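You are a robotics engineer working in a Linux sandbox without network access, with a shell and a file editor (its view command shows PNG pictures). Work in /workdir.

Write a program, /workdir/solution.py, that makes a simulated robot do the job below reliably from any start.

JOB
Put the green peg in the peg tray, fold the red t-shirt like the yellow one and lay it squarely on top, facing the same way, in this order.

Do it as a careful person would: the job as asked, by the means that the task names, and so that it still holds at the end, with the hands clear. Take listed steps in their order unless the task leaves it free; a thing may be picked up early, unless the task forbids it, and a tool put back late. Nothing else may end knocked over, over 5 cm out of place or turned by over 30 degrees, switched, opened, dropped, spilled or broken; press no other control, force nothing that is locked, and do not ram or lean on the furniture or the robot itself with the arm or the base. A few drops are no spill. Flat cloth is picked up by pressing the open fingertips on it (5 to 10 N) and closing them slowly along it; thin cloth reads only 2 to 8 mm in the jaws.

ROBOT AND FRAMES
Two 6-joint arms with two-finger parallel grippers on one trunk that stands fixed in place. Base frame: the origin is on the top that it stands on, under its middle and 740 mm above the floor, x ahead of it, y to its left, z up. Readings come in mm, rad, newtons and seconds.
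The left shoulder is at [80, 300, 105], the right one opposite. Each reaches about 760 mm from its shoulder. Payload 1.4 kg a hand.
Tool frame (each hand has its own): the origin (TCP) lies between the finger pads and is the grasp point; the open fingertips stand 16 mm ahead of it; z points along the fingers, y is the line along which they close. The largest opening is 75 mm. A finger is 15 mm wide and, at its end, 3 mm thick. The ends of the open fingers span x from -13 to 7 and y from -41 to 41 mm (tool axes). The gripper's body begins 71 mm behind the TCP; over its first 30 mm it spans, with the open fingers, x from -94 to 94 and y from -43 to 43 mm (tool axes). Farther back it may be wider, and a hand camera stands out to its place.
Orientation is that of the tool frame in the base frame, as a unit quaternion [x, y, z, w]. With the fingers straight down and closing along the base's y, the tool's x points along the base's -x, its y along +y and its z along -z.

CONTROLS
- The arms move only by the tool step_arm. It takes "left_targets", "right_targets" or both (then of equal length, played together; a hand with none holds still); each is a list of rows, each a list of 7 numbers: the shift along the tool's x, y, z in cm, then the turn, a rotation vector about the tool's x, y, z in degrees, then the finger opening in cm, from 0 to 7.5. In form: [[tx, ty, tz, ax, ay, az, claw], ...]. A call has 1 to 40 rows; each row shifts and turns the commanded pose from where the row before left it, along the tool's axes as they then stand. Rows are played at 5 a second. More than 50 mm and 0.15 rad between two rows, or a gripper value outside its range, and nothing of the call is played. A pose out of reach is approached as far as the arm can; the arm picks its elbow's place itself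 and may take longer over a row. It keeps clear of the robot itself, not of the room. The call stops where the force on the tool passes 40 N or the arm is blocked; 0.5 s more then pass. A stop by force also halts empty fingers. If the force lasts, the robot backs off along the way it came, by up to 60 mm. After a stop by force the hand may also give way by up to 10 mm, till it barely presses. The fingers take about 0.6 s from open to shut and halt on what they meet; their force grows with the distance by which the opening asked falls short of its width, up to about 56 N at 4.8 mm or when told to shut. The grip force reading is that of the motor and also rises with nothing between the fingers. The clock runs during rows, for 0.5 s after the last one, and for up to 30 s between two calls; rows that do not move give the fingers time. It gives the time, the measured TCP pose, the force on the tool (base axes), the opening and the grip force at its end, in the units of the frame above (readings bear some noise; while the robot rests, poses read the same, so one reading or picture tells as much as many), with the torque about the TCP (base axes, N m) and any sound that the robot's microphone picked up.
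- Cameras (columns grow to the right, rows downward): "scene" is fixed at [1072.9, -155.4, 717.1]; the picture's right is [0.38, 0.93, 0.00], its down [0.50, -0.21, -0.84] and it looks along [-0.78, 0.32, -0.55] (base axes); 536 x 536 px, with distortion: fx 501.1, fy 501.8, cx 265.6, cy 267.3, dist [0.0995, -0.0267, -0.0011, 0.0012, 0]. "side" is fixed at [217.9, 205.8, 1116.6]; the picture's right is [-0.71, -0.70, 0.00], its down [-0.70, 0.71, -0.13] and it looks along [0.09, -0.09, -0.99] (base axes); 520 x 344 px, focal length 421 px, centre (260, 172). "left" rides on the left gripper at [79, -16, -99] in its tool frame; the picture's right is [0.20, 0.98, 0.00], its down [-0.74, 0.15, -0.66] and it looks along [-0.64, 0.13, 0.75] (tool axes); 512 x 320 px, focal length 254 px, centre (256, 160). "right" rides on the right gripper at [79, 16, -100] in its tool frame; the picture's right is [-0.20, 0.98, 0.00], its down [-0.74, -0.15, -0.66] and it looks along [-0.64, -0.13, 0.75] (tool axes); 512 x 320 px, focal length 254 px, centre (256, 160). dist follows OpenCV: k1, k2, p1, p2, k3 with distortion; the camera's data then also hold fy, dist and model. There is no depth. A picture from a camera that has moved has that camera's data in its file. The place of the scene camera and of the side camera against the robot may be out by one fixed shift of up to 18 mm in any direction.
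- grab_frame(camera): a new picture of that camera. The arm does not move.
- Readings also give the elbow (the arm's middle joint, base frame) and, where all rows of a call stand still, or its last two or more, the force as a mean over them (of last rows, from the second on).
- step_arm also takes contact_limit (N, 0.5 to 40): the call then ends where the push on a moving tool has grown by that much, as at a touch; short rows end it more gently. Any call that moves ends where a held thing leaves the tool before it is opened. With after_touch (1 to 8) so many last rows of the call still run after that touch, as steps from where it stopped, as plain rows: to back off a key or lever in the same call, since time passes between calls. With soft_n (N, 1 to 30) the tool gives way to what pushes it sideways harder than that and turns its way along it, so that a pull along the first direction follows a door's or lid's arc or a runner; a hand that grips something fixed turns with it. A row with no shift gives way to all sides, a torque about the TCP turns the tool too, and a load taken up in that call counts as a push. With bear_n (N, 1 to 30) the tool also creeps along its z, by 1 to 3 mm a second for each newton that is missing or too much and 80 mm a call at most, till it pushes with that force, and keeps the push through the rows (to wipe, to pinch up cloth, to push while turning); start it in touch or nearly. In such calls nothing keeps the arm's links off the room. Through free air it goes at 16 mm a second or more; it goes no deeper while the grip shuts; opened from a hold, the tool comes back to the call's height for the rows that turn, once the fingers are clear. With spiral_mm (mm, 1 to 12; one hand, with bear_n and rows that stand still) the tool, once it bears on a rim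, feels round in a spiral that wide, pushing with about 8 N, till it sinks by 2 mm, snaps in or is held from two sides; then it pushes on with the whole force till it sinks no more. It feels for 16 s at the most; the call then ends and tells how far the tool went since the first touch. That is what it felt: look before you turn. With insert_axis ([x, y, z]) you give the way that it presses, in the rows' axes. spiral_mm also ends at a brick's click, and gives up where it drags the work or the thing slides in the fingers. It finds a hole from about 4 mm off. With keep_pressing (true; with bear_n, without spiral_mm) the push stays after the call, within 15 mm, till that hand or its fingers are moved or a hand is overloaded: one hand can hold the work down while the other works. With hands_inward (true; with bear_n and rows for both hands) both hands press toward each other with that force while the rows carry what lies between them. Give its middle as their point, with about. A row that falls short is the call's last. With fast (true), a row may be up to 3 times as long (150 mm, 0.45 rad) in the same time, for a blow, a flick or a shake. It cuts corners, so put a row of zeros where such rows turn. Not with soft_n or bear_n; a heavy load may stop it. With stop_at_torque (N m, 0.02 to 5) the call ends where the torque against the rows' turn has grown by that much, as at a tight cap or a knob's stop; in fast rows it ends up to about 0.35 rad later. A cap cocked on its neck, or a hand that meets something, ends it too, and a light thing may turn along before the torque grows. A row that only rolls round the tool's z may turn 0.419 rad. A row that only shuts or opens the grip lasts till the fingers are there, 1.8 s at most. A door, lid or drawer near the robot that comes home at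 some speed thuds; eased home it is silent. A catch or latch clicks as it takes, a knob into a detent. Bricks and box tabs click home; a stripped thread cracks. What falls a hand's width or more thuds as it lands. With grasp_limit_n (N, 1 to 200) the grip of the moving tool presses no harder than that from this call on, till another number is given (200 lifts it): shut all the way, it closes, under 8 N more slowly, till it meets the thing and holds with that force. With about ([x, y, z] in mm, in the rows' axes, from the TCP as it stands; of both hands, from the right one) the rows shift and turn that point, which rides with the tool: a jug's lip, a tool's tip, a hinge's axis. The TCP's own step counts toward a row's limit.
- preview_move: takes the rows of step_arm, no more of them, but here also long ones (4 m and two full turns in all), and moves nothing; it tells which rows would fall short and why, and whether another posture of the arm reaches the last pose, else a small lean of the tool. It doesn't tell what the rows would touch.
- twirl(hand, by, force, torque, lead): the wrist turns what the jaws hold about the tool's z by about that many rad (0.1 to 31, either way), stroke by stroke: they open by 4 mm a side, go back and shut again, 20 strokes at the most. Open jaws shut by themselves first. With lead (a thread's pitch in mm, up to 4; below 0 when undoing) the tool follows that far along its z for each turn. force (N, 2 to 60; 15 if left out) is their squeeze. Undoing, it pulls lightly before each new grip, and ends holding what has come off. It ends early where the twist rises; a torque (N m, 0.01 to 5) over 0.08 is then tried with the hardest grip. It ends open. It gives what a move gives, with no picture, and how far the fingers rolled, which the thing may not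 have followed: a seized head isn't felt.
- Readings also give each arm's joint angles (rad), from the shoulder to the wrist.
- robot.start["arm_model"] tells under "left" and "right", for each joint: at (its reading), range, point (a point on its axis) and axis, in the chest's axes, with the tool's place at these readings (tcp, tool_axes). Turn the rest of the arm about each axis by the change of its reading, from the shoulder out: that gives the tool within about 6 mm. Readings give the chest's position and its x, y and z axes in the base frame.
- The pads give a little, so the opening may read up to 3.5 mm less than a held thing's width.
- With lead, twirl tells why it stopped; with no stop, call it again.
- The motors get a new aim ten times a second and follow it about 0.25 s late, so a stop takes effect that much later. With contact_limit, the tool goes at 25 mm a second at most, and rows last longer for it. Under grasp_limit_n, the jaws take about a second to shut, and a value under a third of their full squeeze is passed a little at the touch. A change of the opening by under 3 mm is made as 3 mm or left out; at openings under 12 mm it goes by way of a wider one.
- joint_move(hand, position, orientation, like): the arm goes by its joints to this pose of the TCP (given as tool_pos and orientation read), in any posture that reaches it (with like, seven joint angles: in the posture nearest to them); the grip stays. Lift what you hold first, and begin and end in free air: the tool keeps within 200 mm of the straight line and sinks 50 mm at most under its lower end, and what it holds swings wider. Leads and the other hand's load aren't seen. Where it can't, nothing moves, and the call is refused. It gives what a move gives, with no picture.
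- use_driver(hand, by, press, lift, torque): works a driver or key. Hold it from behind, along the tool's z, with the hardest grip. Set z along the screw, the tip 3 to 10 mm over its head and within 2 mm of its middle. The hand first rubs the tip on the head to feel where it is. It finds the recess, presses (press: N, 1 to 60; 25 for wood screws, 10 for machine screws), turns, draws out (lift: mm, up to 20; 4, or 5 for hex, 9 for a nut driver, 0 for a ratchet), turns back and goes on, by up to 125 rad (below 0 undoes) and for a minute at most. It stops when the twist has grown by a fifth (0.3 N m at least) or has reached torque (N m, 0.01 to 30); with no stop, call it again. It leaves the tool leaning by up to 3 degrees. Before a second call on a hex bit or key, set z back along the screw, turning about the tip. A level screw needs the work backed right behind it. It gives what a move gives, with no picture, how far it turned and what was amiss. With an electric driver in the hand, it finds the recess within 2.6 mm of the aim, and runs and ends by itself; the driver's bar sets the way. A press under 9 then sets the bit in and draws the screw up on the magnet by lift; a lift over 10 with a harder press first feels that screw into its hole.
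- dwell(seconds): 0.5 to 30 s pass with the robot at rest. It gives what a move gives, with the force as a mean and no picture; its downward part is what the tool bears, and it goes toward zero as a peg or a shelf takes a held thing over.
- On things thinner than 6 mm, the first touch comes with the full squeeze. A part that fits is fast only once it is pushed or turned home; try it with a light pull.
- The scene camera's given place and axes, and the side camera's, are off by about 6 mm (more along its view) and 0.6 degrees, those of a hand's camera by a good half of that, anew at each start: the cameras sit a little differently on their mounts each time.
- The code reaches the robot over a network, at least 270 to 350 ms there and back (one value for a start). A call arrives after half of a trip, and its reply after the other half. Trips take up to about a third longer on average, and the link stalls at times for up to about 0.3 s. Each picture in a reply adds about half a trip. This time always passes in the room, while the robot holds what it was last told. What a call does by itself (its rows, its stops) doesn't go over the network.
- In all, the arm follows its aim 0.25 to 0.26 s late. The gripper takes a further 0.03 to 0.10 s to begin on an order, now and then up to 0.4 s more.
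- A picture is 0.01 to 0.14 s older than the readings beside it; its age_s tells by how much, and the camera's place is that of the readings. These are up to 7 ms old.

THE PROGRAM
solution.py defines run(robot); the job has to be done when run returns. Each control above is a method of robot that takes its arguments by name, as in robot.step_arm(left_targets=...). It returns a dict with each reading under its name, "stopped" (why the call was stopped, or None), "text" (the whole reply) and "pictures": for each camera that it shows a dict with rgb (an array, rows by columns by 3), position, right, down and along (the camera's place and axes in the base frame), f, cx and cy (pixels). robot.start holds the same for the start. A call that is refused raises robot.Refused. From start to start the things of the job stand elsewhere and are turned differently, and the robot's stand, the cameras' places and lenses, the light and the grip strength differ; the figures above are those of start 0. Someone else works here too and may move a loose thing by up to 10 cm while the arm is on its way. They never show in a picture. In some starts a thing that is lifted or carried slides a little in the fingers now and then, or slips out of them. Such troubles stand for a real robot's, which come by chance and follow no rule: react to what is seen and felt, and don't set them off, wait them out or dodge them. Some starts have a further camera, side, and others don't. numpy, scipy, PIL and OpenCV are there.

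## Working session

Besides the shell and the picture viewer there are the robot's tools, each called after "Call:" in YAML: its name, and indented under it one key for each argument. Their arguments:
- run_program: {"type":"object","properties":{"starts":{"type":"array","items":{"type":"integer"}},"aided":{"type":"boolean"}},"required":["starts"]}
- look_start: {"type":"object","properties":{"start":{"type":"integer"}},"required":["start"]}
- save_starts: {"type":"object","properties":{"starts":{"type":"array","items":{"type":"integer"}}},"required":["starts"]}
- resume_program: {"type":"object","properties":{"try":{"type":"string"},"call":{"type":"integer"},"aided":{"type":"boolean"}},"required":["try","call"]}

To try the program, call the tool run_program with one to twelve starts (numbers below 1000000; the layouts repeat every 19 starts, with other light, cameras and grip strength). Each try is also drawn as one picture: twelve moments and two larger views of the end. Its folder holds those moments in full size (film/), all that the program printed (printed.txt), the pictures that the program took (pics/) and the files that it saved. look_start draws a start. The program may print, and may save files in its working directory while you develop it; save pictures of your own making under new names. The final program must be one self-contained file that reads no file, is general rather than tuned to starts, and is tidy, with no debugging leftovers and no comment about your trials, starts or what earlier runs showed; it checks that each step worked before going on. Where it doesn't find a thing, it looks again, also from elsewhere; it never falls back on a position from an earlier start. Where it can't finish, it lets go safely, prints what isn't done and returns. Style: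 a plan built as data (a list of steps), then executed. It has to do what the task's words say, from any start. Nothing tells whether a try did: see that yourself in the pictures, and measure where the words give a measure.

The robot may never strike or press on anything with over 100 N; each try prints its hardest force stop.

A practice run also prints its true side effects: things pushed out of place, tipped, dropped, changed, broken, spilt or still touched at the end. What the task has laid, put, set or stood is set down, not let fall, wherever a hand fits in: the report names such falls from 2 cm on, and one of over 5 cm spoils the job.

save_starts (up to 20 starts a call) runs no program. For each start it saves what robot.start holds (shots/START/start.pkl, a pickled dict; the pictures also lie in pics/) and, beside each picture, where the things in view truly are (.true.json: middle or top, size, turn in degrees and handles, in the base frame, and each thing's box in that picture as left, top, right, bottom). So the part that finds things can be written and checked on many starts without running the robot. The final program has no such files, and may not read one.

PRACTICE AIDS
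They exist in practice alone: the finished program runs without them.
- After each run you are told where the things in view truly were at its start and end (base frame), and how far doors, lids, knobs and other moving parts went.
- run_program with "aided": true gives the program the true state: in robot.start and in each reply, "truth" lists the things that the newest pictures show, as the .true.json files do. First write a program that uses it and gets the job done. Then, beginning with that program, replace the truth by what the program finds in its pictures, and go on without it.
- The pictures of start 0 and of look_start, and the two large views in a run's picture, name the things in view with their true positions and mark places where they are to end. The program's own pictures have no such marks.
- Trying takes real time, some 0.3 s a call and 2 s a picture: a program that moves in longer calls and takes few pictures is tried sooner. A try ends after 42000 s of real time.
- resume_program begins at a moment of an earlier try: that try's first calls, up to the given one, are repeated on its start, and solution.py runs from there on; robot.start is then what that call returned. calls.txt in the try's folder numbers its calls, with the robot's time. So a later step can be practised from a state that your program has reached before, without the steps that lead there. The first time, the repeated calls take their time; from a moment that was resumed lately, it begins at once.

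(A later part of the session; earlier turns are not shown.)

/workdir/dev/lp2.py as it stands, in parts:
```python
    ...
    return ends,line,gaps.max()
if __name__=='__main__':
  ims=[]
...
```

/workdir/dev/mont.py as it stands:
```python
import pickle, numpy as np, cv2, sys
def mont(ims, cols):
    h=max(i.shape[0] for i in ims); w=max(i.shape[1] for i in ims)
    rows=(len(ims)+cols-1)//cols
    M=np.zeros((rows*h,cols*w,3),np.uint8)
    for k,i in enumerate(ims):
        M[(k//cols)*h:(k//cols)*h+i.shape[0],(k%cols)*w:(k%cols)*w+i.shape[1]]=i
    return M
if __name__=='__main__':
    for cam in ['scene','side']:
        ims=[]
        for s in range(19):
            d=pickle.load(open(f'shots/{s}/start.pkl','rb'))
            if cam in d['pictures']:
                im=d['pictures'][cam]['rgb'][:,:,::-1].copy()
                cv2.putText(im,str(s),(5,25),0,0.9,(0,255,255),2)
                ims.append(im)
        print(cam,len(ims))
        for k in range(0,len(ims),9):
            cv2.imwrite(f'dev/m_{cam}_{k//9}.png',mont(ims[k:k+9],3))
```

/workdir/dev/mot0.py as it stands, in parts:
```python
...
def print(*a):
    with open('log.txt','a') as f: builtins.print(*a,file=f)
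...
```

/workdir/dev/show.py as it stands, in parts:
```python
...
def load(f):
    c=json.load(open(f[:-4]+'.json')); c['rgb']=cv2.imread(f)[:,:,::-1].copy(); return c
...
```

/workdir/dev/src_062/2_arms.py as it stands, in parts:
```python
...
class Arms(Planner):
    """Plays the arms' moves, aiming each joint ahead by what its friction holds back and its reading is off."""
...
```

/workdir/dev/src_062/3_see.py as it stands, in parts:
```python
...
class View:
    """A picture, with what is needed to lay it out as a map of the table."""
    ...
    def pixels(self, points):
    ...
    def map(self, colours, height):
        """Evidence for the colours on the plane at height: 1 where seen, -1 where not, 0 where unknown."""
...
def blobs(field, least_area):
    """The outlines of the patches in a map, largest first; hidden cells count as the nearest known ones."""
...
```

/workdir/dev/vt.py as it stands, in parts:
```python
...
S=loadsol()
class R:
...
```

```bash
cd /workdir; cat src/4_work.py; cat dev/seq.py; cat dev/fin2.py
```

```text
# ------------------------------------------------------------------------- looking and taking

HOVER, PRESS, LEFT_END = 42.0, 5.0, -170.0
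LOOKOUTS = (-0.6, -1.4, -2.0)

# Where the fingers go down: their middle, the line along which they close, their opening, the step to a fuller hold,
# the least thickness that counts as one, how far the hand moves while they close, so that one finger can stay where
# it is, the way they should point, and the tool axes found for it.
Pinch = namedtuple("Pinch", "point closing opening deeper least sweep pointing axes",
                   defaults=(0, np.zeros(3), 1.8, np.zeros(3), -UP, None))

# A place for each hand, with the turn since the pinch and the way the fingers point.  With a hinge, the hand may
# only swing about that line of the cloth.
Station = namedtuple("Station", "places turn pointing hinge", defaults=(0.0, -UP, None))


def attitude(closing, pointing):
    tilt = np.cross(-UP, unit(pointing))
    upright = np.column_stack([left_of(closing), closing, -UP])
    return Rotation.from_rotvec(unit(tilt) * math.asin(min(1.0, length(tilt)))).as_matrix() @ upright


def goal_at(station, hand, pinch, miss):
    turn = turned(station.turn)
    wishes = list(zip(np.eye(3), attitude(turn @ pinch.closing, station.pointing).T, (1, 1, 1.5)))
    if station.hinge is not None:
        wishes.append((station.hinge @ pinch.axes, turn @ station.hinge, 3))
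    return Goal(station.places[hand] + miss, wishes)


class Bench:
    """The robot at its table: looks at it, and takes hold of things where the hand cameras see them.

    The overview is the picture of a fixed camera.  A hand's miss is what has to be added to a place in the overview
    for that hand to get there.
    """

    def __init__(self, robot):
        self.robot, self.arms = robot, Arms(robot)
        self.whites = {camera: View(camera, picture, self.arms).white
                       for camera, picture in robot.start["pictures"].items()}
        self.fixed = [camera for camera in ("side", "scene") if camera in self.whites]
        self.offset, self.views, self.edge, self.doubted = np.zeros(3), [], None, set()
        self.misses = {hand: np.zeros(3) for hand in HANDS}
        self.pinches, self.deeper, self.posture, self.pending, self.taken = {}, {}, {}, [], None

    def grab(self, camera):
        picture = self.robot.grab_frame(camera=camera)["pictures"][camera]
        view = View(camera, picture, self.arms, self.whites[camera], self.offset * (camera == self.fixed[0]))
        self.whites[camera] = view.white
        return view

    def blindness(self, camera):
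        """How much of the table's front part a fixed camera does not see, and a little more for a slanted view."""
        view = self.grab(camera)
        return 0.08 * view.axes[2, 2] - view.sample(0)[1][(np.abs(GRID - at(280, -205)) < (240, 145, 1)).all(2)].mean()

    def get_bearings(self):
        """Tell from the floor's lines how the wrists truly stand, and choose the fixed camera for the overview."""
        self.arms.travel(OVER_FLOOR, 75)
        for hand in HANDS:
            self.arms.true_up(hand, self.grab(hand).twist())
        self.arms.park()
        self.fixed = sorted(self.fixed, key=self.blindness)

    def look(self, all_round=False):
        """Take a new overview with the arms out of the way; all round, other pictures fill in what it does not show."""
        arms, others = self.arms, []
        if not self.views:
            self.get_bearings()
        arms.park()
        for angle in LOOKOUTS if all_round else ():
            goal = gripping(FOOT["left"] + 270 * toward(angle) + 220 * UP, left_of(toward(angle)))
            arms.travel({"left": arms.solve_afresh("left", goal)}, 0)
            others.append(self.grab("left"))
        arms.park()
        self.views = [self.grab(camera) for camera in self.fixed[:1 + all_round]] + others
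        self.edge = self.views[0].front_edge()

    def map(self, colours, height, views=None):
        """The map from the first of the views that sees each cell; without views, of what lies on the table."""
        field = np.zeros(GRID_SHAPE, np.float32)
        for view in views or self.views:
            field = np.where(field == 0, view.map(colours, height), field)
        return np.where(GRID[..., 1] < self.edge - (35 if views else 0), np.float32(0 if views else -1), field)

    def footprint(self, colours, heights, views=None, gaps=1):
        """What the maps of all the heights show alike, with gaps of so many cells closed.

        That leaves out the flanks of a thing seen at a slant.
        """
        maps = np.array([self.map(colours, height, views) for height in heights])
        closed = ndimage.grey_closing(maps, (1, gaps, gaps))
        return np.where(closed > 0, closed, maps).min(0)

    def find_box(self, colours, heights, size):
        """The thing of these colours that has about this length and width."""
        for views in [self.views] + [[view] for view in self.views[1:]]:
            field = self.footprint(colours, heights, views, 7) * (GRID[..., :2] > (LEFT_END, self.edge)).all(2)
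            for outline in blobs(field, 0.3 * size[0] * size[1]):
                box = box_round(outline, max(heights))
                if np.allclose(box.size, size, 0.12, 13):
                    angles = box.angle + np.radians(np.arange(-6, 7, 1.5))
                    return Box(*fit_shape(field, corners_of(size), box.centre, angles, 16)[:2], size)
        raise Unseen("nothing %s of the right size is in view" % colours[0])

    def find_again(self, view, colours, box, slack=25.0):
        """The box as a hand camera sees it from close by."""
        centre, angle, score = fit_shape(self.map(colours, box.centre[2], [view]), corners_of(box.size), box.centre,
                                         box.angle + np.radians(np.arange(-12, 13, 2)), 50, slack)
        if score < 0.45:
            raise Unseen("the %s thing is not where it was" % colours[0])
        return Box(centre, angle, box.size)

    def cloth(self, *heights):
        outlines = blobs(self.footprint(["red"], heights or [3]), 8000)
        if not outlines:
            raise Unseen("the red t-shirt is not in view")
        return outlines[0]

    def displacement(self, seen, colour, height, point, known):
        """How far from its place in the overview a hand camera's map shows the colour around point.

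        If the two do not match, the overview is taken anew; if they still do not, the known displacement stands.
        """
        half, reach, known = 70, 22, CELL * np.round(known * FLAT / CELL)
        spread = cv2.getGaussianKernel(2 * half + 1, 50 / CELL)
        shift, score = peak(agreement(window(self.map([colour], height, self.views[:1]), point, half + reach),
                                      window(seen, point + known, half) * (spread @ spread.T)), 18.0)
        if score < 0.6 and colour not in self.doubted:
            self.doubted.add(colour)
            raise Setback("the %s t-shirt is not where it was" % colour)
        return known - shift * (score >= 0.6)

    def miss(self, hand, view, point, height):
        """The hand's miss at a point on the cloth.  A slanted view counts for little along its line of sight."""
        known, ray = self.misses[hand] * FLAT, point - view.position
        change = self.displacement(self.map(["red"], height, [view]), "red", height, point, known) - known
        doubt = 1 / (1 + (1.3 * ray[2] / length(ray * FLAT)) ** 4)
        return known + change - doubt * (change @ unit(ray * FLAT)) * unit(ray * FLAT)

    def stance(self, pinches, route=(), ways=(1, -1)):
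        """The posture for the pinches, and the pinches with the hands the way round that also suits the route."""
        arms, options, best = self.arms, [], None
        for hand, pinch in pinches.items():
            goals = [gripping(pinch.point, way * pinch.closing, pinch.pointing) for way in ways]
            options.append([(hand, goal, arms.solve_afresh(hand, goal)) for goal in goals])
        stations = [station for leg in route for station in leg.postures][1::2]
        for choice in itertools.product(*options):
            goals = {hand: goal for hand, goal, _ in choice}
            posture = arms.through({hand: joints for hand, _, joints in choice}, [goals])[0][0]
            (posture,), cost = arms.through(posture, [goals])
            chosen = {hand: pinch._replace(closing=goals[hand].wishes[0][1], axes=pose_of(hand, posture[hand])[1])
                      for hand, pinch in pinches.items()}
            cost = 3 * cost + 0.1 * sum(joints[5] ** 2 for joints in posture.values())
            if stations and (best is None or cost < best[0]):
                cost += 2 * arms.through(posture, [{hand: goal_at(one, hand, pinch, 0) for hand, pinch in chosen.items()}
                                                   for one in stations])[1]
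            if best is None or cost < best[0]:
                best = cost, posture, chosen
        return best[1:]

    def line_up(self, posture, height, aside=None):
        """Hover over the pinches, or aside from them, and find each hand's miss there.  Returns the hands' views."""
        arms, opening = self.arms, max(pinch.opening for pinch in self.pinches.values())
        arms.travel(arms.shifted(posture, {hand: self.misses[hand] + HOVER * UP + (aside or {}).get(hand, 0)
                                           for hand in posture}), opening)
        views = {hand: self.grab(hand) for hand in posture}
        self.misses.update({hand: self.miss(hand, view, self.pinches[hand].point, height) for hand, view in views.items()})
        return views

    def settle(self, posture, opening):
        """Bring the fingertips to just over the posture, correcting for where the joints come to rest."""
        arms = self.arms
        for height in (30, 20):
            arms.move([Leg([arms.shifted(posture, height * UP)], opening, 12)], learn=True)
            if all(length((arms.pose(hand)[0] - pose_of(hand, joints)[0]) * FLAT) < 3 for hand, joints in posture.items()):
                break

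    def touch(self, posture, opening, force):
        """Set the fingertips down on the posture's places, bearing with force."""
        arms = self.arms
        arms.travel(arms.shifted(posture, 45 * UP), opening)
        arms.move([Leg([arms.shifted(posture, 20 * UP)], None, 13), Leg([posture], None, 7),
                   Leg([pressing(posture, force)], None, 9)])

    def pinch(self, posture):
        """Press the open fingertips on the cloth and close them along it.  A slight hold is undone and taken deeper."""
        arms, opening = self.arms, max(pinch.opening for pinch in self.pinches.values())
        self.deeper, self.doubted = {hand: np.zeros(3) for hand in posture}, set()
        for goes_left in (2, 1, 0):
            spot = arms.shifted(posture, {hand: self.misses[hand] + self.deeper[hand] for hand in posture})
            closed = arms.shifted(spot, {hand: pinch.sweep for hand, pinch in self.pinches.items()})
            self.settle(spot, opening)
            arms.move([Leg([arms.shifted(spot, 8 * UP)], opening, 14), Leg([spot], opening, 9),
                       Leg([pressing(spot, PRESS)], opening, 16), Leg([pressing(arms.shifted(closed, -5 * UP), PRESS)], 0, rows=4)])
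            slight = [hand for hand, pinch in self.pinches.items() if arms.opening(hand) < pinch.least]
            if not slight or not goes_left:
                break
            arms.move([Leg([pressing(spot, PRESS)], opening, rows=4), Leg([arms.shifted(spot, 18 * UP)], opening, 16)])
            self.deeper.update({hand: self.deeper[hand] + self.pinches[hand].deeper for hand in slight})
        if min(map(arms.opening, self.pinches)) < HOLDING:
            raise Setback("the fingers caught no cloth")
        self.posture, self.taken = closed, arms.shifted(closed, 15 * UP)
        self.pending = [Leg([arms.shifted(closed, 10 * UP)], 0)]

    def take(self, pinches, route, height=3.0):
        """Pinch the cloth so that it can be led along the route."""
        posture, self.pinches = self.stance(pinches, route)
        self.line_up(posture, height)
        self.pinch(posture)

    def lead(self, route):
        """Take the hands along the route's stations."""
        legs, self.pending = self.pending, []
        for leg in route:
            stations = [{hand: goal_at(station, hand, pinch, self.misses[hand] + turned(station.turn) @ self.deeper[hand])
                         for hand, pinch in self.pinches.items()} for station in leg.postures]
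            legs.append(leg._replace(postures=self.arms.through(self.posture, stations)[0]))
            self.posture = legs[-1].postures[-1]
        self.arms.move(legs, most=WATCHED_ROWS)
        if route[-1].opening == 0 and min(map(self.arms.opening, self.pinches)) < HOLDING:
            raise Setback("the cloth slipped from the fingers")

    def release(self, last, opening, brush=np.zeros(3)):
        """Open the fingers at the last station, moving along brush, draw them back lengthwise and lift them away."""
        middle, self.taken = sum(last.places.values()) / len(last.places), None
        fingers = {hand: pose_of(hand, joints)[1][:, 2] for hand, joints in self.posture.items()}

        def moved(shift, back=0, apart=0):
            return last._replace(places={hand: place + shift - back * fingers[hand]
                                         + unit(place - middle) * max(0, apart - length(place - middle))
                                         for hand, place in last.places.items()})

        try:
            self.lead([Leg([moved(0.4 * brush + UP)], opening, rows=2), Leg([moved(brush + 12 * UP)], opening, 25),
                       Leg([moved(brush + 14 * UP, 45), moved(brush + 55 * UP, 55, 120)], opening)])
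        except Setback:
            self.let_go()

    def let_go(self):
        """Open the hands and lift them clear.  What they hold up in the air is first set down where it was taken."""
        arms, taken, self.taken = self.arms, self.taken, None
        tips = [arms.pose(hand)[0] for hand in taken or () if arms.opening(hand) > HOLDING]
        if any(tip[2] > 50 or tip[1] < self.edge + 30 for tip in tips):
            with contextlib.suppress(Setback):
                arms.travel(taken, None)
        posture = arms.at_work()
        if posture:
            arms.move([Leg([arms.shifted(posture, 2 * UP)], 40, rows=3), Leg([arms.raised(posture)], 40, 30)],
                      learn=True, grasp_limit_n=200)
"""python3 dev/seq.py RUN START [cam]: rectified overviews of an unaided run"""
import sys,os,pickle; sys.path.insert(0,'/workdir/dev')
from rep import *
run,s=sys.argv[1:3]; d=f'/workdir/runs/{run}_start{s}'
base=pickle.load(open('/workdir/shots/0/start.pkl','rb')); arms=S.Arms(R(base)); arms.posture=lambda hands=S.HANDS: S.PARKED
fs=sorted(glob.glob(d+'/pics/*.png')); cam=sys.argv[3] if len(sys.argv)>3 else fs[-1].split('_')[-1][:-4]
ims=[]
for f in [f for f in fs if f.endswith(cam+'.png')][2:int(os.environ.get('N',11))]:
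    v=S.View(cam,load(f),arms)
    Y,X=np.meshgrid(np.arange(60,-460,-1.),np.arange(-20,640,1.),indexing='ij')
    im=cv2.remap(v.picture['rgb'][:,:,::-1].copy(),v.pixels(np.dstack([X,Y,X*0+4])),None,cv2.INTER_CUBIC)
    im=np.uint8(np.clip(im*(215/np.percentile(im,90)),0,255)); cv2.putText(im,os.path.basename(f),(5,25),0,0.8,(0,0,0),2); ims.append(im)
cv2.imwrite('/workdir/dev/o0.png',mont(ims,3))
"""python3 dev/fin2.py RUN [starts]: unaided runs; packet (after laying, at the end) against the yellow seen before laying"""
import sys,os,pickle; sys.path.insert(0,'/workdir/dev')
from rep import *
run=sys.argv[1]; only=sys.argv[2:]; ims=[]
base=pickle.load(open('/workdir/shots/0/start.pkl','rb')); arms=S.Arms(R(base)); arms.posture=lambda hands=S.HANDS: S.PARKED
def fmap(v,c,z): return v.map([c],z)
def fit(field,z):
    field=field.copy(); field[S.GRID[...,1]>-20]=np.minimum(field[S.GRID[...,1]>-20],0)
    o=S.blobs(field,6000); c,a=o[0].mean(0),math.pi/2
    for step,reach in ((4,70),(1,8)): c,a,_=S.fit_shape(field,S.FOLDED,c,a+np.radians(step*np.arange(-7,8)),reach,200)
    return c,a
def crop(v,c,a,z=55,k=1.3):
    up=S.toward(a); rt=-S.left_of(up); Y,X=np.meshgrid(np.arange(150,-150,-1/k),np.arange(-130,130,1/k),indexing='ij')
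    im=cv2.remap(v.picture['rgb'][:,:,::-1].copy(),v.pixels(c*S.FLAT+X[...,None]*rt+Y[...,None]*up+z*S.UP),None,cv2.INTER_CUBIC)
    return np.uint8(np.clip(im*(170/max(1,np.percentile(im,80))),0,255)),lambda x,y:(int((x+130)*k),int((150-y)*k))
for d in sorted(glob.glob(f'/workdir/runs/{run}_start*'),key=lambda d:int(d.split('start')[1])):
    s=d.split('start')[1]
    if only and s not in only: continue
    fs=sorted(glob.glob(d+'/pics/*.png')); cam=os.environ.get('CAM') or fs[-1].split('_')[-1][:-4]
    hand=max(i for i,f in enumerate(fs) if f.endswith('right.png'))
    V=lambda f:S.View(cam,load(f),arms)
    pre=V([f for f in fs[:hand] if f.endswith(cam+'.png')][-1]); after=[f for f in fs[hand:] if f.endswith(cam+'.png')]; lay=V(after[0]); end=V(after[-1])
    c,a=fit(fmap(pre,'yellow',39),39); up=S.toward(a); rt=-S.left_of(up)
    o=S.blobs(fmap(lay,'red',52)*(S.GRID[...,1]<0),8000)[0]; x,y=(o-c)@rt,(o-c)@up
    E=lambda p,m:(np.median(p[m&(p<0)]),np.median(p[m&(p>0)]))
    xs,ys=E(x,abs(y)<70),E(y,abs(x)<60); n,cl=lay.collar(c*S.FLAT+(ys[1]-2)*up+60*S.UP,up,36); n=n+c
    print(f'{s:>4} {cam:5} pics {len(fs)} edges L R B T (+ = outside the yellow 176x216): {-xs[0]-88:+4.0f} {xs[1]-88:+4.0f} {-ys[0]-108:+4.0f} {ys[1]-108:+4.0f}  extremes {-x.min()-88:+4.0f} {x.max()-88:+4.0f} {-y.min()-108:+4.0f} {y.max()-108:+4.0f}  size {np.ptp(x):.0f} {np.ptp(y):.0f} collar {(n-c)@rt:+3.0f} {(n-c)@up:+4.0f} {cl:.2f} yaw {math.degrees(a):.0f}')
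    im,px=crop(lay,c,a); cv2.rectangle(im,px(-88,108),px(88,-108),(0,255,255),1); cv2.putText(im,s,(5,15),0,0.55,(0,255,255),1); ims.append(im)
    try: c2,a2=fit(fmap(end,'red',55),55)
    except IndexError: c2,a2=c,a
    im,px=crop(end,c2,a2); cv2.putText(im,s+' end',(5,15),0,0.55,(0,255,255),1); ims.append(im)
for k in range(0,len(ims),12): cv2.imwrite(f'/workdir/dev/o{k//12}.png',mont(ims[k:k+12],4))
```

```bash
cd /workdir; cat dev/rep.py; python3 dev/seq.py 063 617; cp dev/o0.png dev/s617.png; python3 dev/seq.py 063 622; cp dev/o0.png dev/s622.png; ls runs/063_start617 runs/063_start617/pics runs/063_start617/film; ls runs
```

```text
"""rebuild the Views of a run: states(run,start) -> [(tag,cam,n,reading,picture,shift,whites,edge,truth)]"""
import sys,pickle,glob,numpy as np,cv2,math
sys.path.insert(0,'/workdir/dev')
from vt import S,R,paint
from show import snaps,load
from mont import mont
def states(run,s):
    d=f'/workdir/runs/{run}_start{s}'; out=[]; f=open(d+'/states.pkl','rb')
    for tag,got,truth in snaps(d):
        try: rec=pickle.load(f); t,cam,n,reading,shift,whites,edge=rec[:7]
        except EOFError: break
        out.append(dict(tag=t,cam=cam,n=n,reading=reading,pic=load(got[cam]),shift=shift,whites=whites,edge=edge,truth=truth,file=got[cam],offsets=rec[7] if len(rec)>7 else None))
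    return out
def view(x,own=False):
    a=S.Arms(R(x['reading']))
    if x.get('offsets'): a.offsets=x['offsets']
    return S.View(x['cam'],x['pic'],a,x['whites'][x['cam']],x['shift'])
runs/063_start617:
calls.txt
film
film.png
pics
printed.txt
solution.py

runs/063_start617/film:
00_0s.png
01_21s.png
02_41s.png
03_75s.png
04_94s.png
05_121s.png
06_146s.png
07_161s.png
08_172s.png
09_197s.png
10_234s.png
11_282s.png

runs/063_start617/pics:
000_left.json
000_left.png
000_right.json
000_right.png
000_scene.json
000_scene.png
000_side.json
000_side.png
003_left.json
003_left.png
004_right.json
004_right.png
007_side.json
007_side.png
008_scene.json
008_scene.png
009_side.json
009_side.png
012_left.json
012_left.png
015_left.json
015_left.png
019_left.json
019_left.png
027_side.json
027_side.png
030_right.json
030_right.png
031_left.json
031_left.png
043_side.json
043_side.png
046_right.json
046_right.png
047_left.json
047_left.png
059_side.json
059_side.png
062_left.json
062_left.png
063_right.json
063_right.png
072_side.json
072_side.png
077_side.json
077_side.png
078_scene.json
078_scene.png
080_side.json
080_side.png
081_scene.json
081_scene.png
083_side.json
083_side.png
084_scene.json
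084_scene.png
086_side.json
086_side.png
087_scene.json
087_scene.png
089_side.json
089_side.png
090_scene.json
090_scene.png
092_side.json
092_side.png
093_scene.json
093_scene.png
095_side.json
095_side.png
096_scene.json
096_scene.png
098_side.json
098_side.png
099_scene.json
099_scene.png
101_side.json
101_side.png
102_scene.json
102_scene.png
104_side.json
104_side.png
105_scene.json
105_scene.png
107_side.json
107_side.png
108_scene.json
108_scene.png
111_side.json
111_side.png
115_left.json
115_left.png
116_right.json
116_right.png
120_right.json
120_right.png
121_left.json
121_left.png
135_side.json
135_side.png
151_side.json
151_side.png
002_start0
003_start0
003_start10
003_start3
003_start5
004_start0
004_start1
004_start10
004_start12
004_start13
004_start15
004_start16
004_start3
004_start4
004_start9
005_start0
005_start1
005_start10
005_start12
005_start13
005_start14
005_start16
005_start3
005_start9
006_start18
006_start2
006_start6
009_start0
009_start11
009_start12
009_start14
009_start2
009_start3
009_start4
009_start5
009_start6
009_start7
009_start8
009_start9
010_start0
010_start10
010_start12
010_start13
010_start15
010_start2
010_start3
010_start4
010_start5
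010_start6
010_start8
010_start9
011_start0
011_start1
011_start10
011_start12
011_start13
011_start14
011_start16
011_start18
011_start2
011_start4
011_start5
011_start9
012_start0
012_start1
012_start12
012_start13
012_start15
012_start16
012_start2
012_start4
012_start5
012_start7
012_start8
012_start9
013_start0
013_start1
013_start11
013_start12
013_start14
013_start2
013_start3
013_start4
013_start5
013_start7
013_start8
013_start9
014_start0
014_start1
014_start12
014_start13
014_start15
014_start16
014_start2
014_start4
014_start5
014_start7
014_start8
014_start9
015_start0
015_start1
015_start12
015_start13
015_start15
015_start17
015_start2
015_start4
015_start5
015_start7
015_start8
015_start9
016_start57
016_start58
016_start59
016_start60
016_start61
016_start62
016_start63
016_start64
016_start66
016_start67
016_start68
016_start71
018_start76
018_start77
018_start78
018_start79
018_start80
018_start84
018_start88
018_start89
018_start90
018_start91
018_start92
018_start93
019_start0
019_start11
019_start12
019_start13
019_start14
019_start2
019_start3
019_start4
019_start5
019_start7
019_start8
019_start9
020_start100
020_start101
020_start102
020_start103
020_start104
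020_start105
020_start106
020_start109
020_start113
020_start95
020_start97
020_start98
021_start115
021_start116
021_start118
021_start119
021_start120
021_start121
021_start125
021_start126
021_start127
021_start129
021_start130
021_start131
022_start131
022_start134
022_start136
022_start137
022_start138
022_start139
022_start140
022_start141
022_start142
022_start144
022_start146
022_start157
024_start100
024_start103
024_start119
024_start125
024_start127
024_start136
024_start138
024_start174
024_start176
024_start195
024_start214
024_start233
025_start0
025_start1
025_start10
025_start12
025_start14
025_start16
025_start3
025_start4
025_start5
025_start6
025_start7
025_start9
026_start247
026_start248
026_start250
026_start251
026_start252
026_start253
026_start254
026_start255
026_start256
026_start258
026_start263
026_start271
027_start125
027_start129
027_start248
027_start252
027_start263
027_start271
027_start57
027_start95
028_start271
029_start271
030_start263
031_start125
031_start129
031_start136
031_start137
031_start250
031_start251
031_start252
031_start254
031_start255
031_start256
031_start271
031_start95
032_start400
032_start401
032_start402
032_start403
032_start404
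032_start405
032_start406
032_start407
032_start408
032_start409
032_start410
032_start411
033_start421
033_start422
033_start423
033_start424
033_start426
033_start429
033_start431
033_start432
033_start433
033_start434
033_start435
033_start436
034_start497
034_start499
034_start502
034_start505
034_start507
034_start508
034_start509
034_start510
034_start511
034_start512
034_start513
034_start521
035_start532
035_start533
035_start534
035_start535
035_start536
035_start537
035_start538
035_start539
035_start540
035_start541
035_start542
035_start543
036_start10
036_start104
036_start13
036_start6
036_start97
037_start0
037_start1
037_start2
037_start3
038_start551
038_start552
038_start553
038_start554
038_start555
038_start556
038_start557
038_start558
038_start559
038_start560
038_start561
038_start562
039_start247
039_start250
039_start256
039_start434
039_start436
039_start561
040_start247
040_start250
040_start256
040_start434
040_start436
040_start561
041_start142
041_start247
041_start248
041_start250
041_start253
041_start256
041_start271
041_start423
041_start424
041_start433
041_start436
041_start561
042_start563
042_start564
042_start565
042_start566
042_start567
042_start568
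042_start569
042_start570
042_start571
042_start572
042_start573
042_start574
043_start575
043_start576
043_start577
043_start578
043_start579
043_start580
043_start581
043_start582
043_start583
043_start584
043_start585
043_start586
044_start580
045_start580
046_start580
047_start0
047_start1
047_start2
047_start3
047_start4
047_start5
048_start0
048_start1
048_start13
048_start16
048_start2
048_start3
048_start580
048_start7
049_start3
049_start557
049_start576
049_start7
054_start11
054_start2
054_start3
054_start4
054_start5
054_start576
054_start7
054_start8
055_start15
055_start16
055_start24
055_start34
055_start5
056_start0
056_start1
056_start10
056_start13
056_start16
056_start2
056_start3
056_start7
057_start587
057_start588
057_start589
057_start590
057_start591
057_start592
057_start593
057_start594
057_start595
057_start596
057_start597
057_start598
058_start18
058_start1918
058_start1937
058_start37
058_start436
058_start512
058_start569
058_start588
060_start18
060_start1918
060_start1937
060_start1956
060_start1975
060_start1994
060_start2013
060_start2032
060_start2051
060_start2070
060_start37
060_start588
061_start17
061_start18
061_start1918
061_start1937
061_start2070
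061_start2089
061_start2108
061_start3
061_start37
061_start5
061_start588
061_start9
062_start599
062_start600
062_start601
062_start602
062_start603
062_start604
062_start605
062_start606
062_start607
062_start608
062_start609
062_start610
063_start611
063_start612
063_start613
063_start614
063_start615
063_start616
063_start617
063_start618
063_start619
063_start620
063_start621
063_start622
```

View /workdir/dev/s617.png

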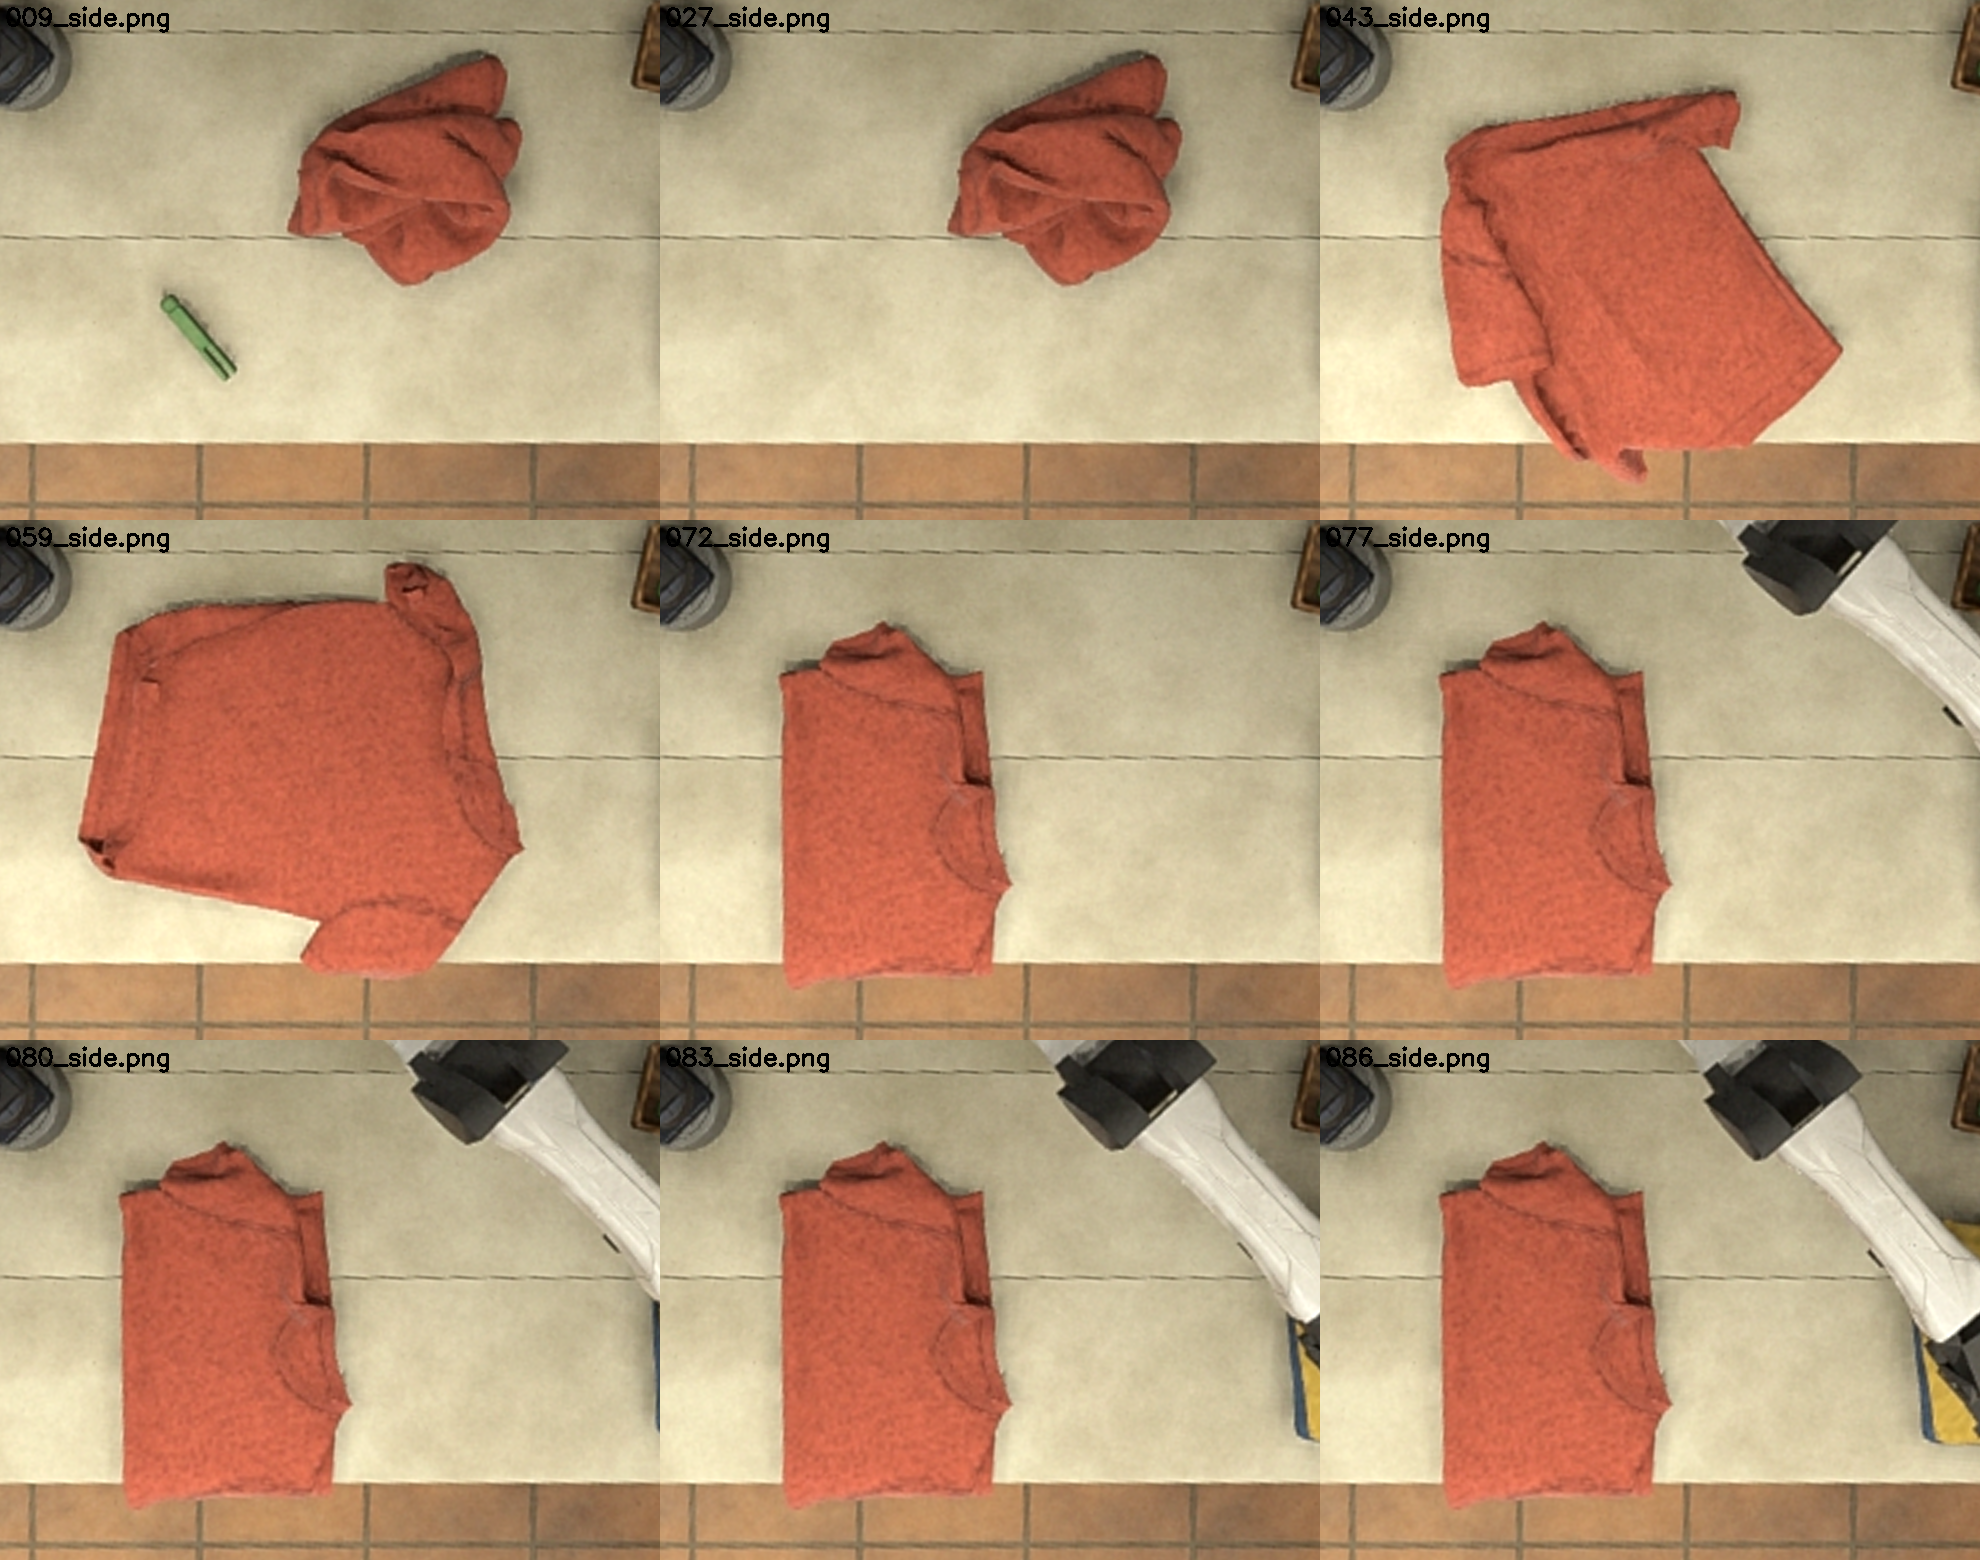

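View /workdir/dev/s622.png

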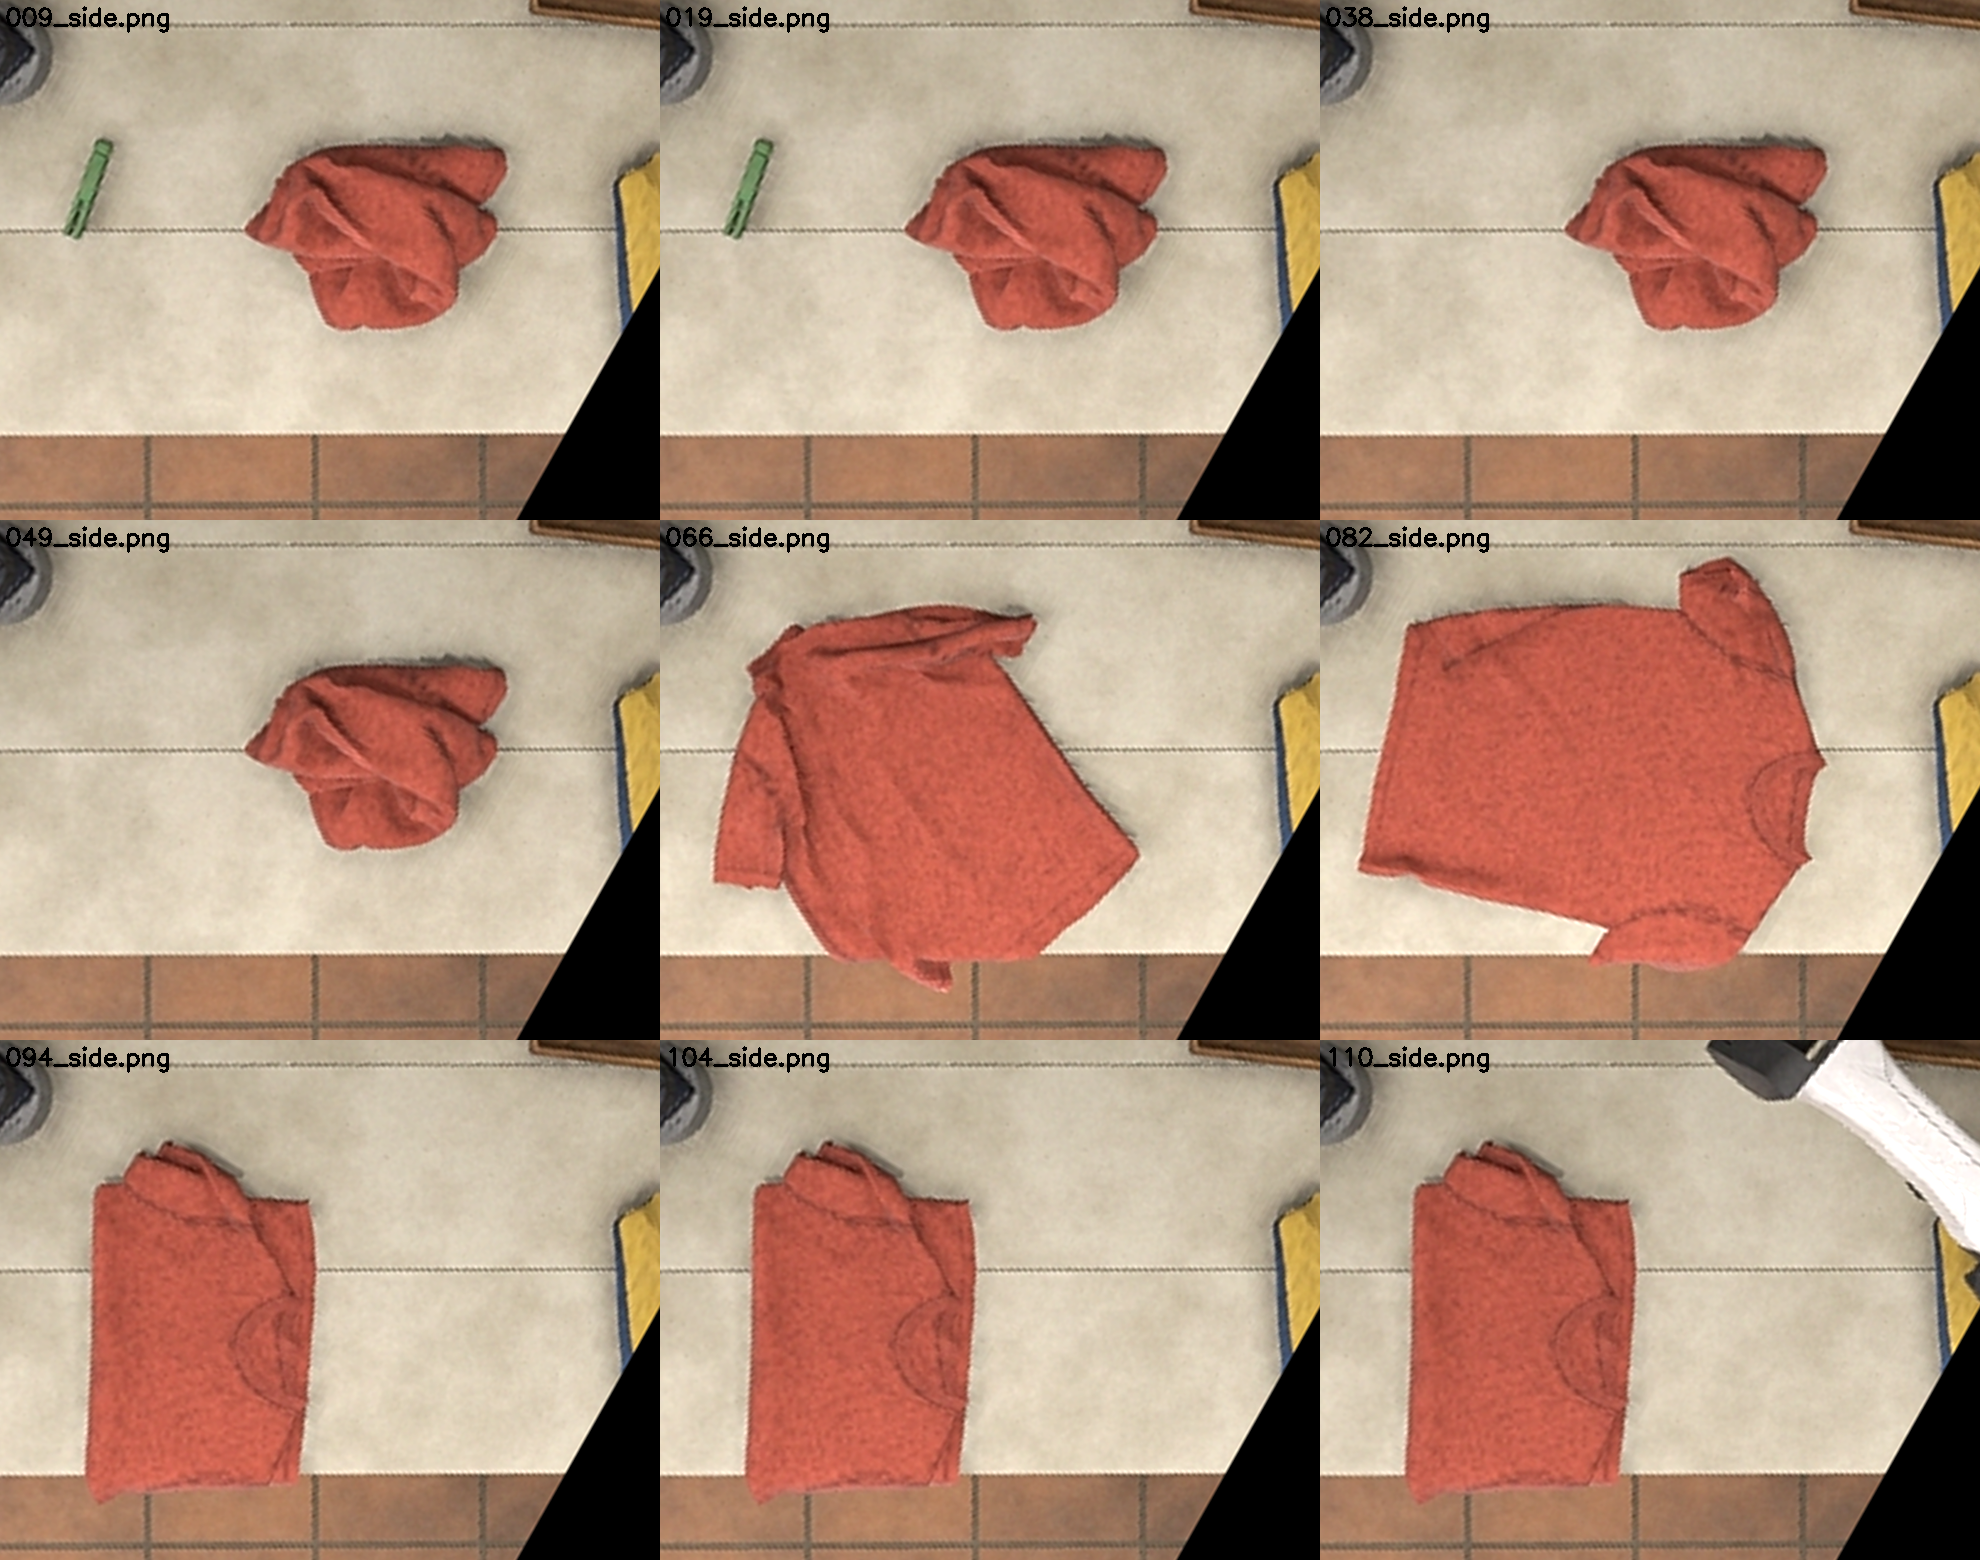

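```bash
cd /workdir; cat > dev/tri.py <<'EOF'
"""python3 dev/tri.py RUN [starts]: spread, halved and laid state of each start side by side"""
import sys,os,pickle; sys.path.insert(0,'/workdir/dev')
from rep import *
base=pickle.load(open('/workdir/shots/0/start.pkl','rb')); arms=S.Arms(R(base)); arms.posture=lambda hands=S.HANDS: S.PARKED
def calls(d): return open(d+'/calls.txt').read().splitlines()
def states_of(d):
    fs=sorted(glob.glob(d+'/pics/*.png')); cam=fs[-1].split('_')[-1][:-4]
    rights=[i for i,f in enumerate(fs) if f.endswith('right.png')]
    ov=[(i,f) for i,f in enumerate(fs) if f.endswith(cam+'.png')]
    out=[]
    for i,f in ov[2:]:
        v=S.View(cam,load(f),arms); b=S.blobs(v.map(['red'],3),8000)
        out.append((i,f,v,cv2.contourArea(np.float32(b[0][:,:2])) if b else 0,b[0] if b else None))
    big=[k for k,o in enumerate(out) if o[3]>100000]
    sp=out[big[-1]]; hv=out[big[-1]+1]
    lay=[o for o in out if o[0]>rights[-1]][0]
    return sp,hv,lay
def rect(v,x0,x1,y0,y1,z,k=1.):
    Y,X=np.meshgrid(np.arange(y1,y0,-1/k),np.arange(x0,x1,1/k),indexing='ij')
    im=cv2.remap(v.picture['rgb'][:,:,::-1].copy(),v.pixels(np.dstack([X,Y,X*0+z])),None,cv2.INTER_CUBIC)
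    return np.uint8(np.clip(im*(215/np.percentile(im,90)),0,255))
if __name__=='__main__':
    run=sys.argv[1]; only=sys.argv[2:]; ims=[]
    for d in sorted(glob.glob(f'/workdir/runs/{run}_start*'),key=lambda d:int(d.split('start')[1])):
        s=d.split('start')[1]
        if only and s not in only: continue
        try: sp,hv,lay=states_of(d)
        except Exception as e: print(s,e); continue
        c=lay[4].mean(0); h=hv[4].mean(0)
        im=np.hstack([rect(sp[2],30,560,-430,40,4,.8),rect(hv[2],h[0]-150,h[0]+150,-430,40,6,.8),rect(lay[2],c[0]-125,c[0]+125,c[1]-156.6,c[1]+156.6,55,1.2)[:376]])
        cv2.putText(im,f'{s} L{int(s)%19}',(5,22),0,0.7,(255,0,0),2); ims.append(im)
    for k in range(0,len(ims),12): cv2.imwrite(f'/workdir/dev/o{k//12}.png',mont(ims[k:k+12],2))
EOF
python3 dev/tri.py 063; cp dev/o0.png dev/t063.png; python3 dev/tri.py 062; cp dev/o0.png dev/t062.png; python3 dev/tri.py 057; cp dev/o0.png dev/t057.png
```

```text
588 list index out of range
```

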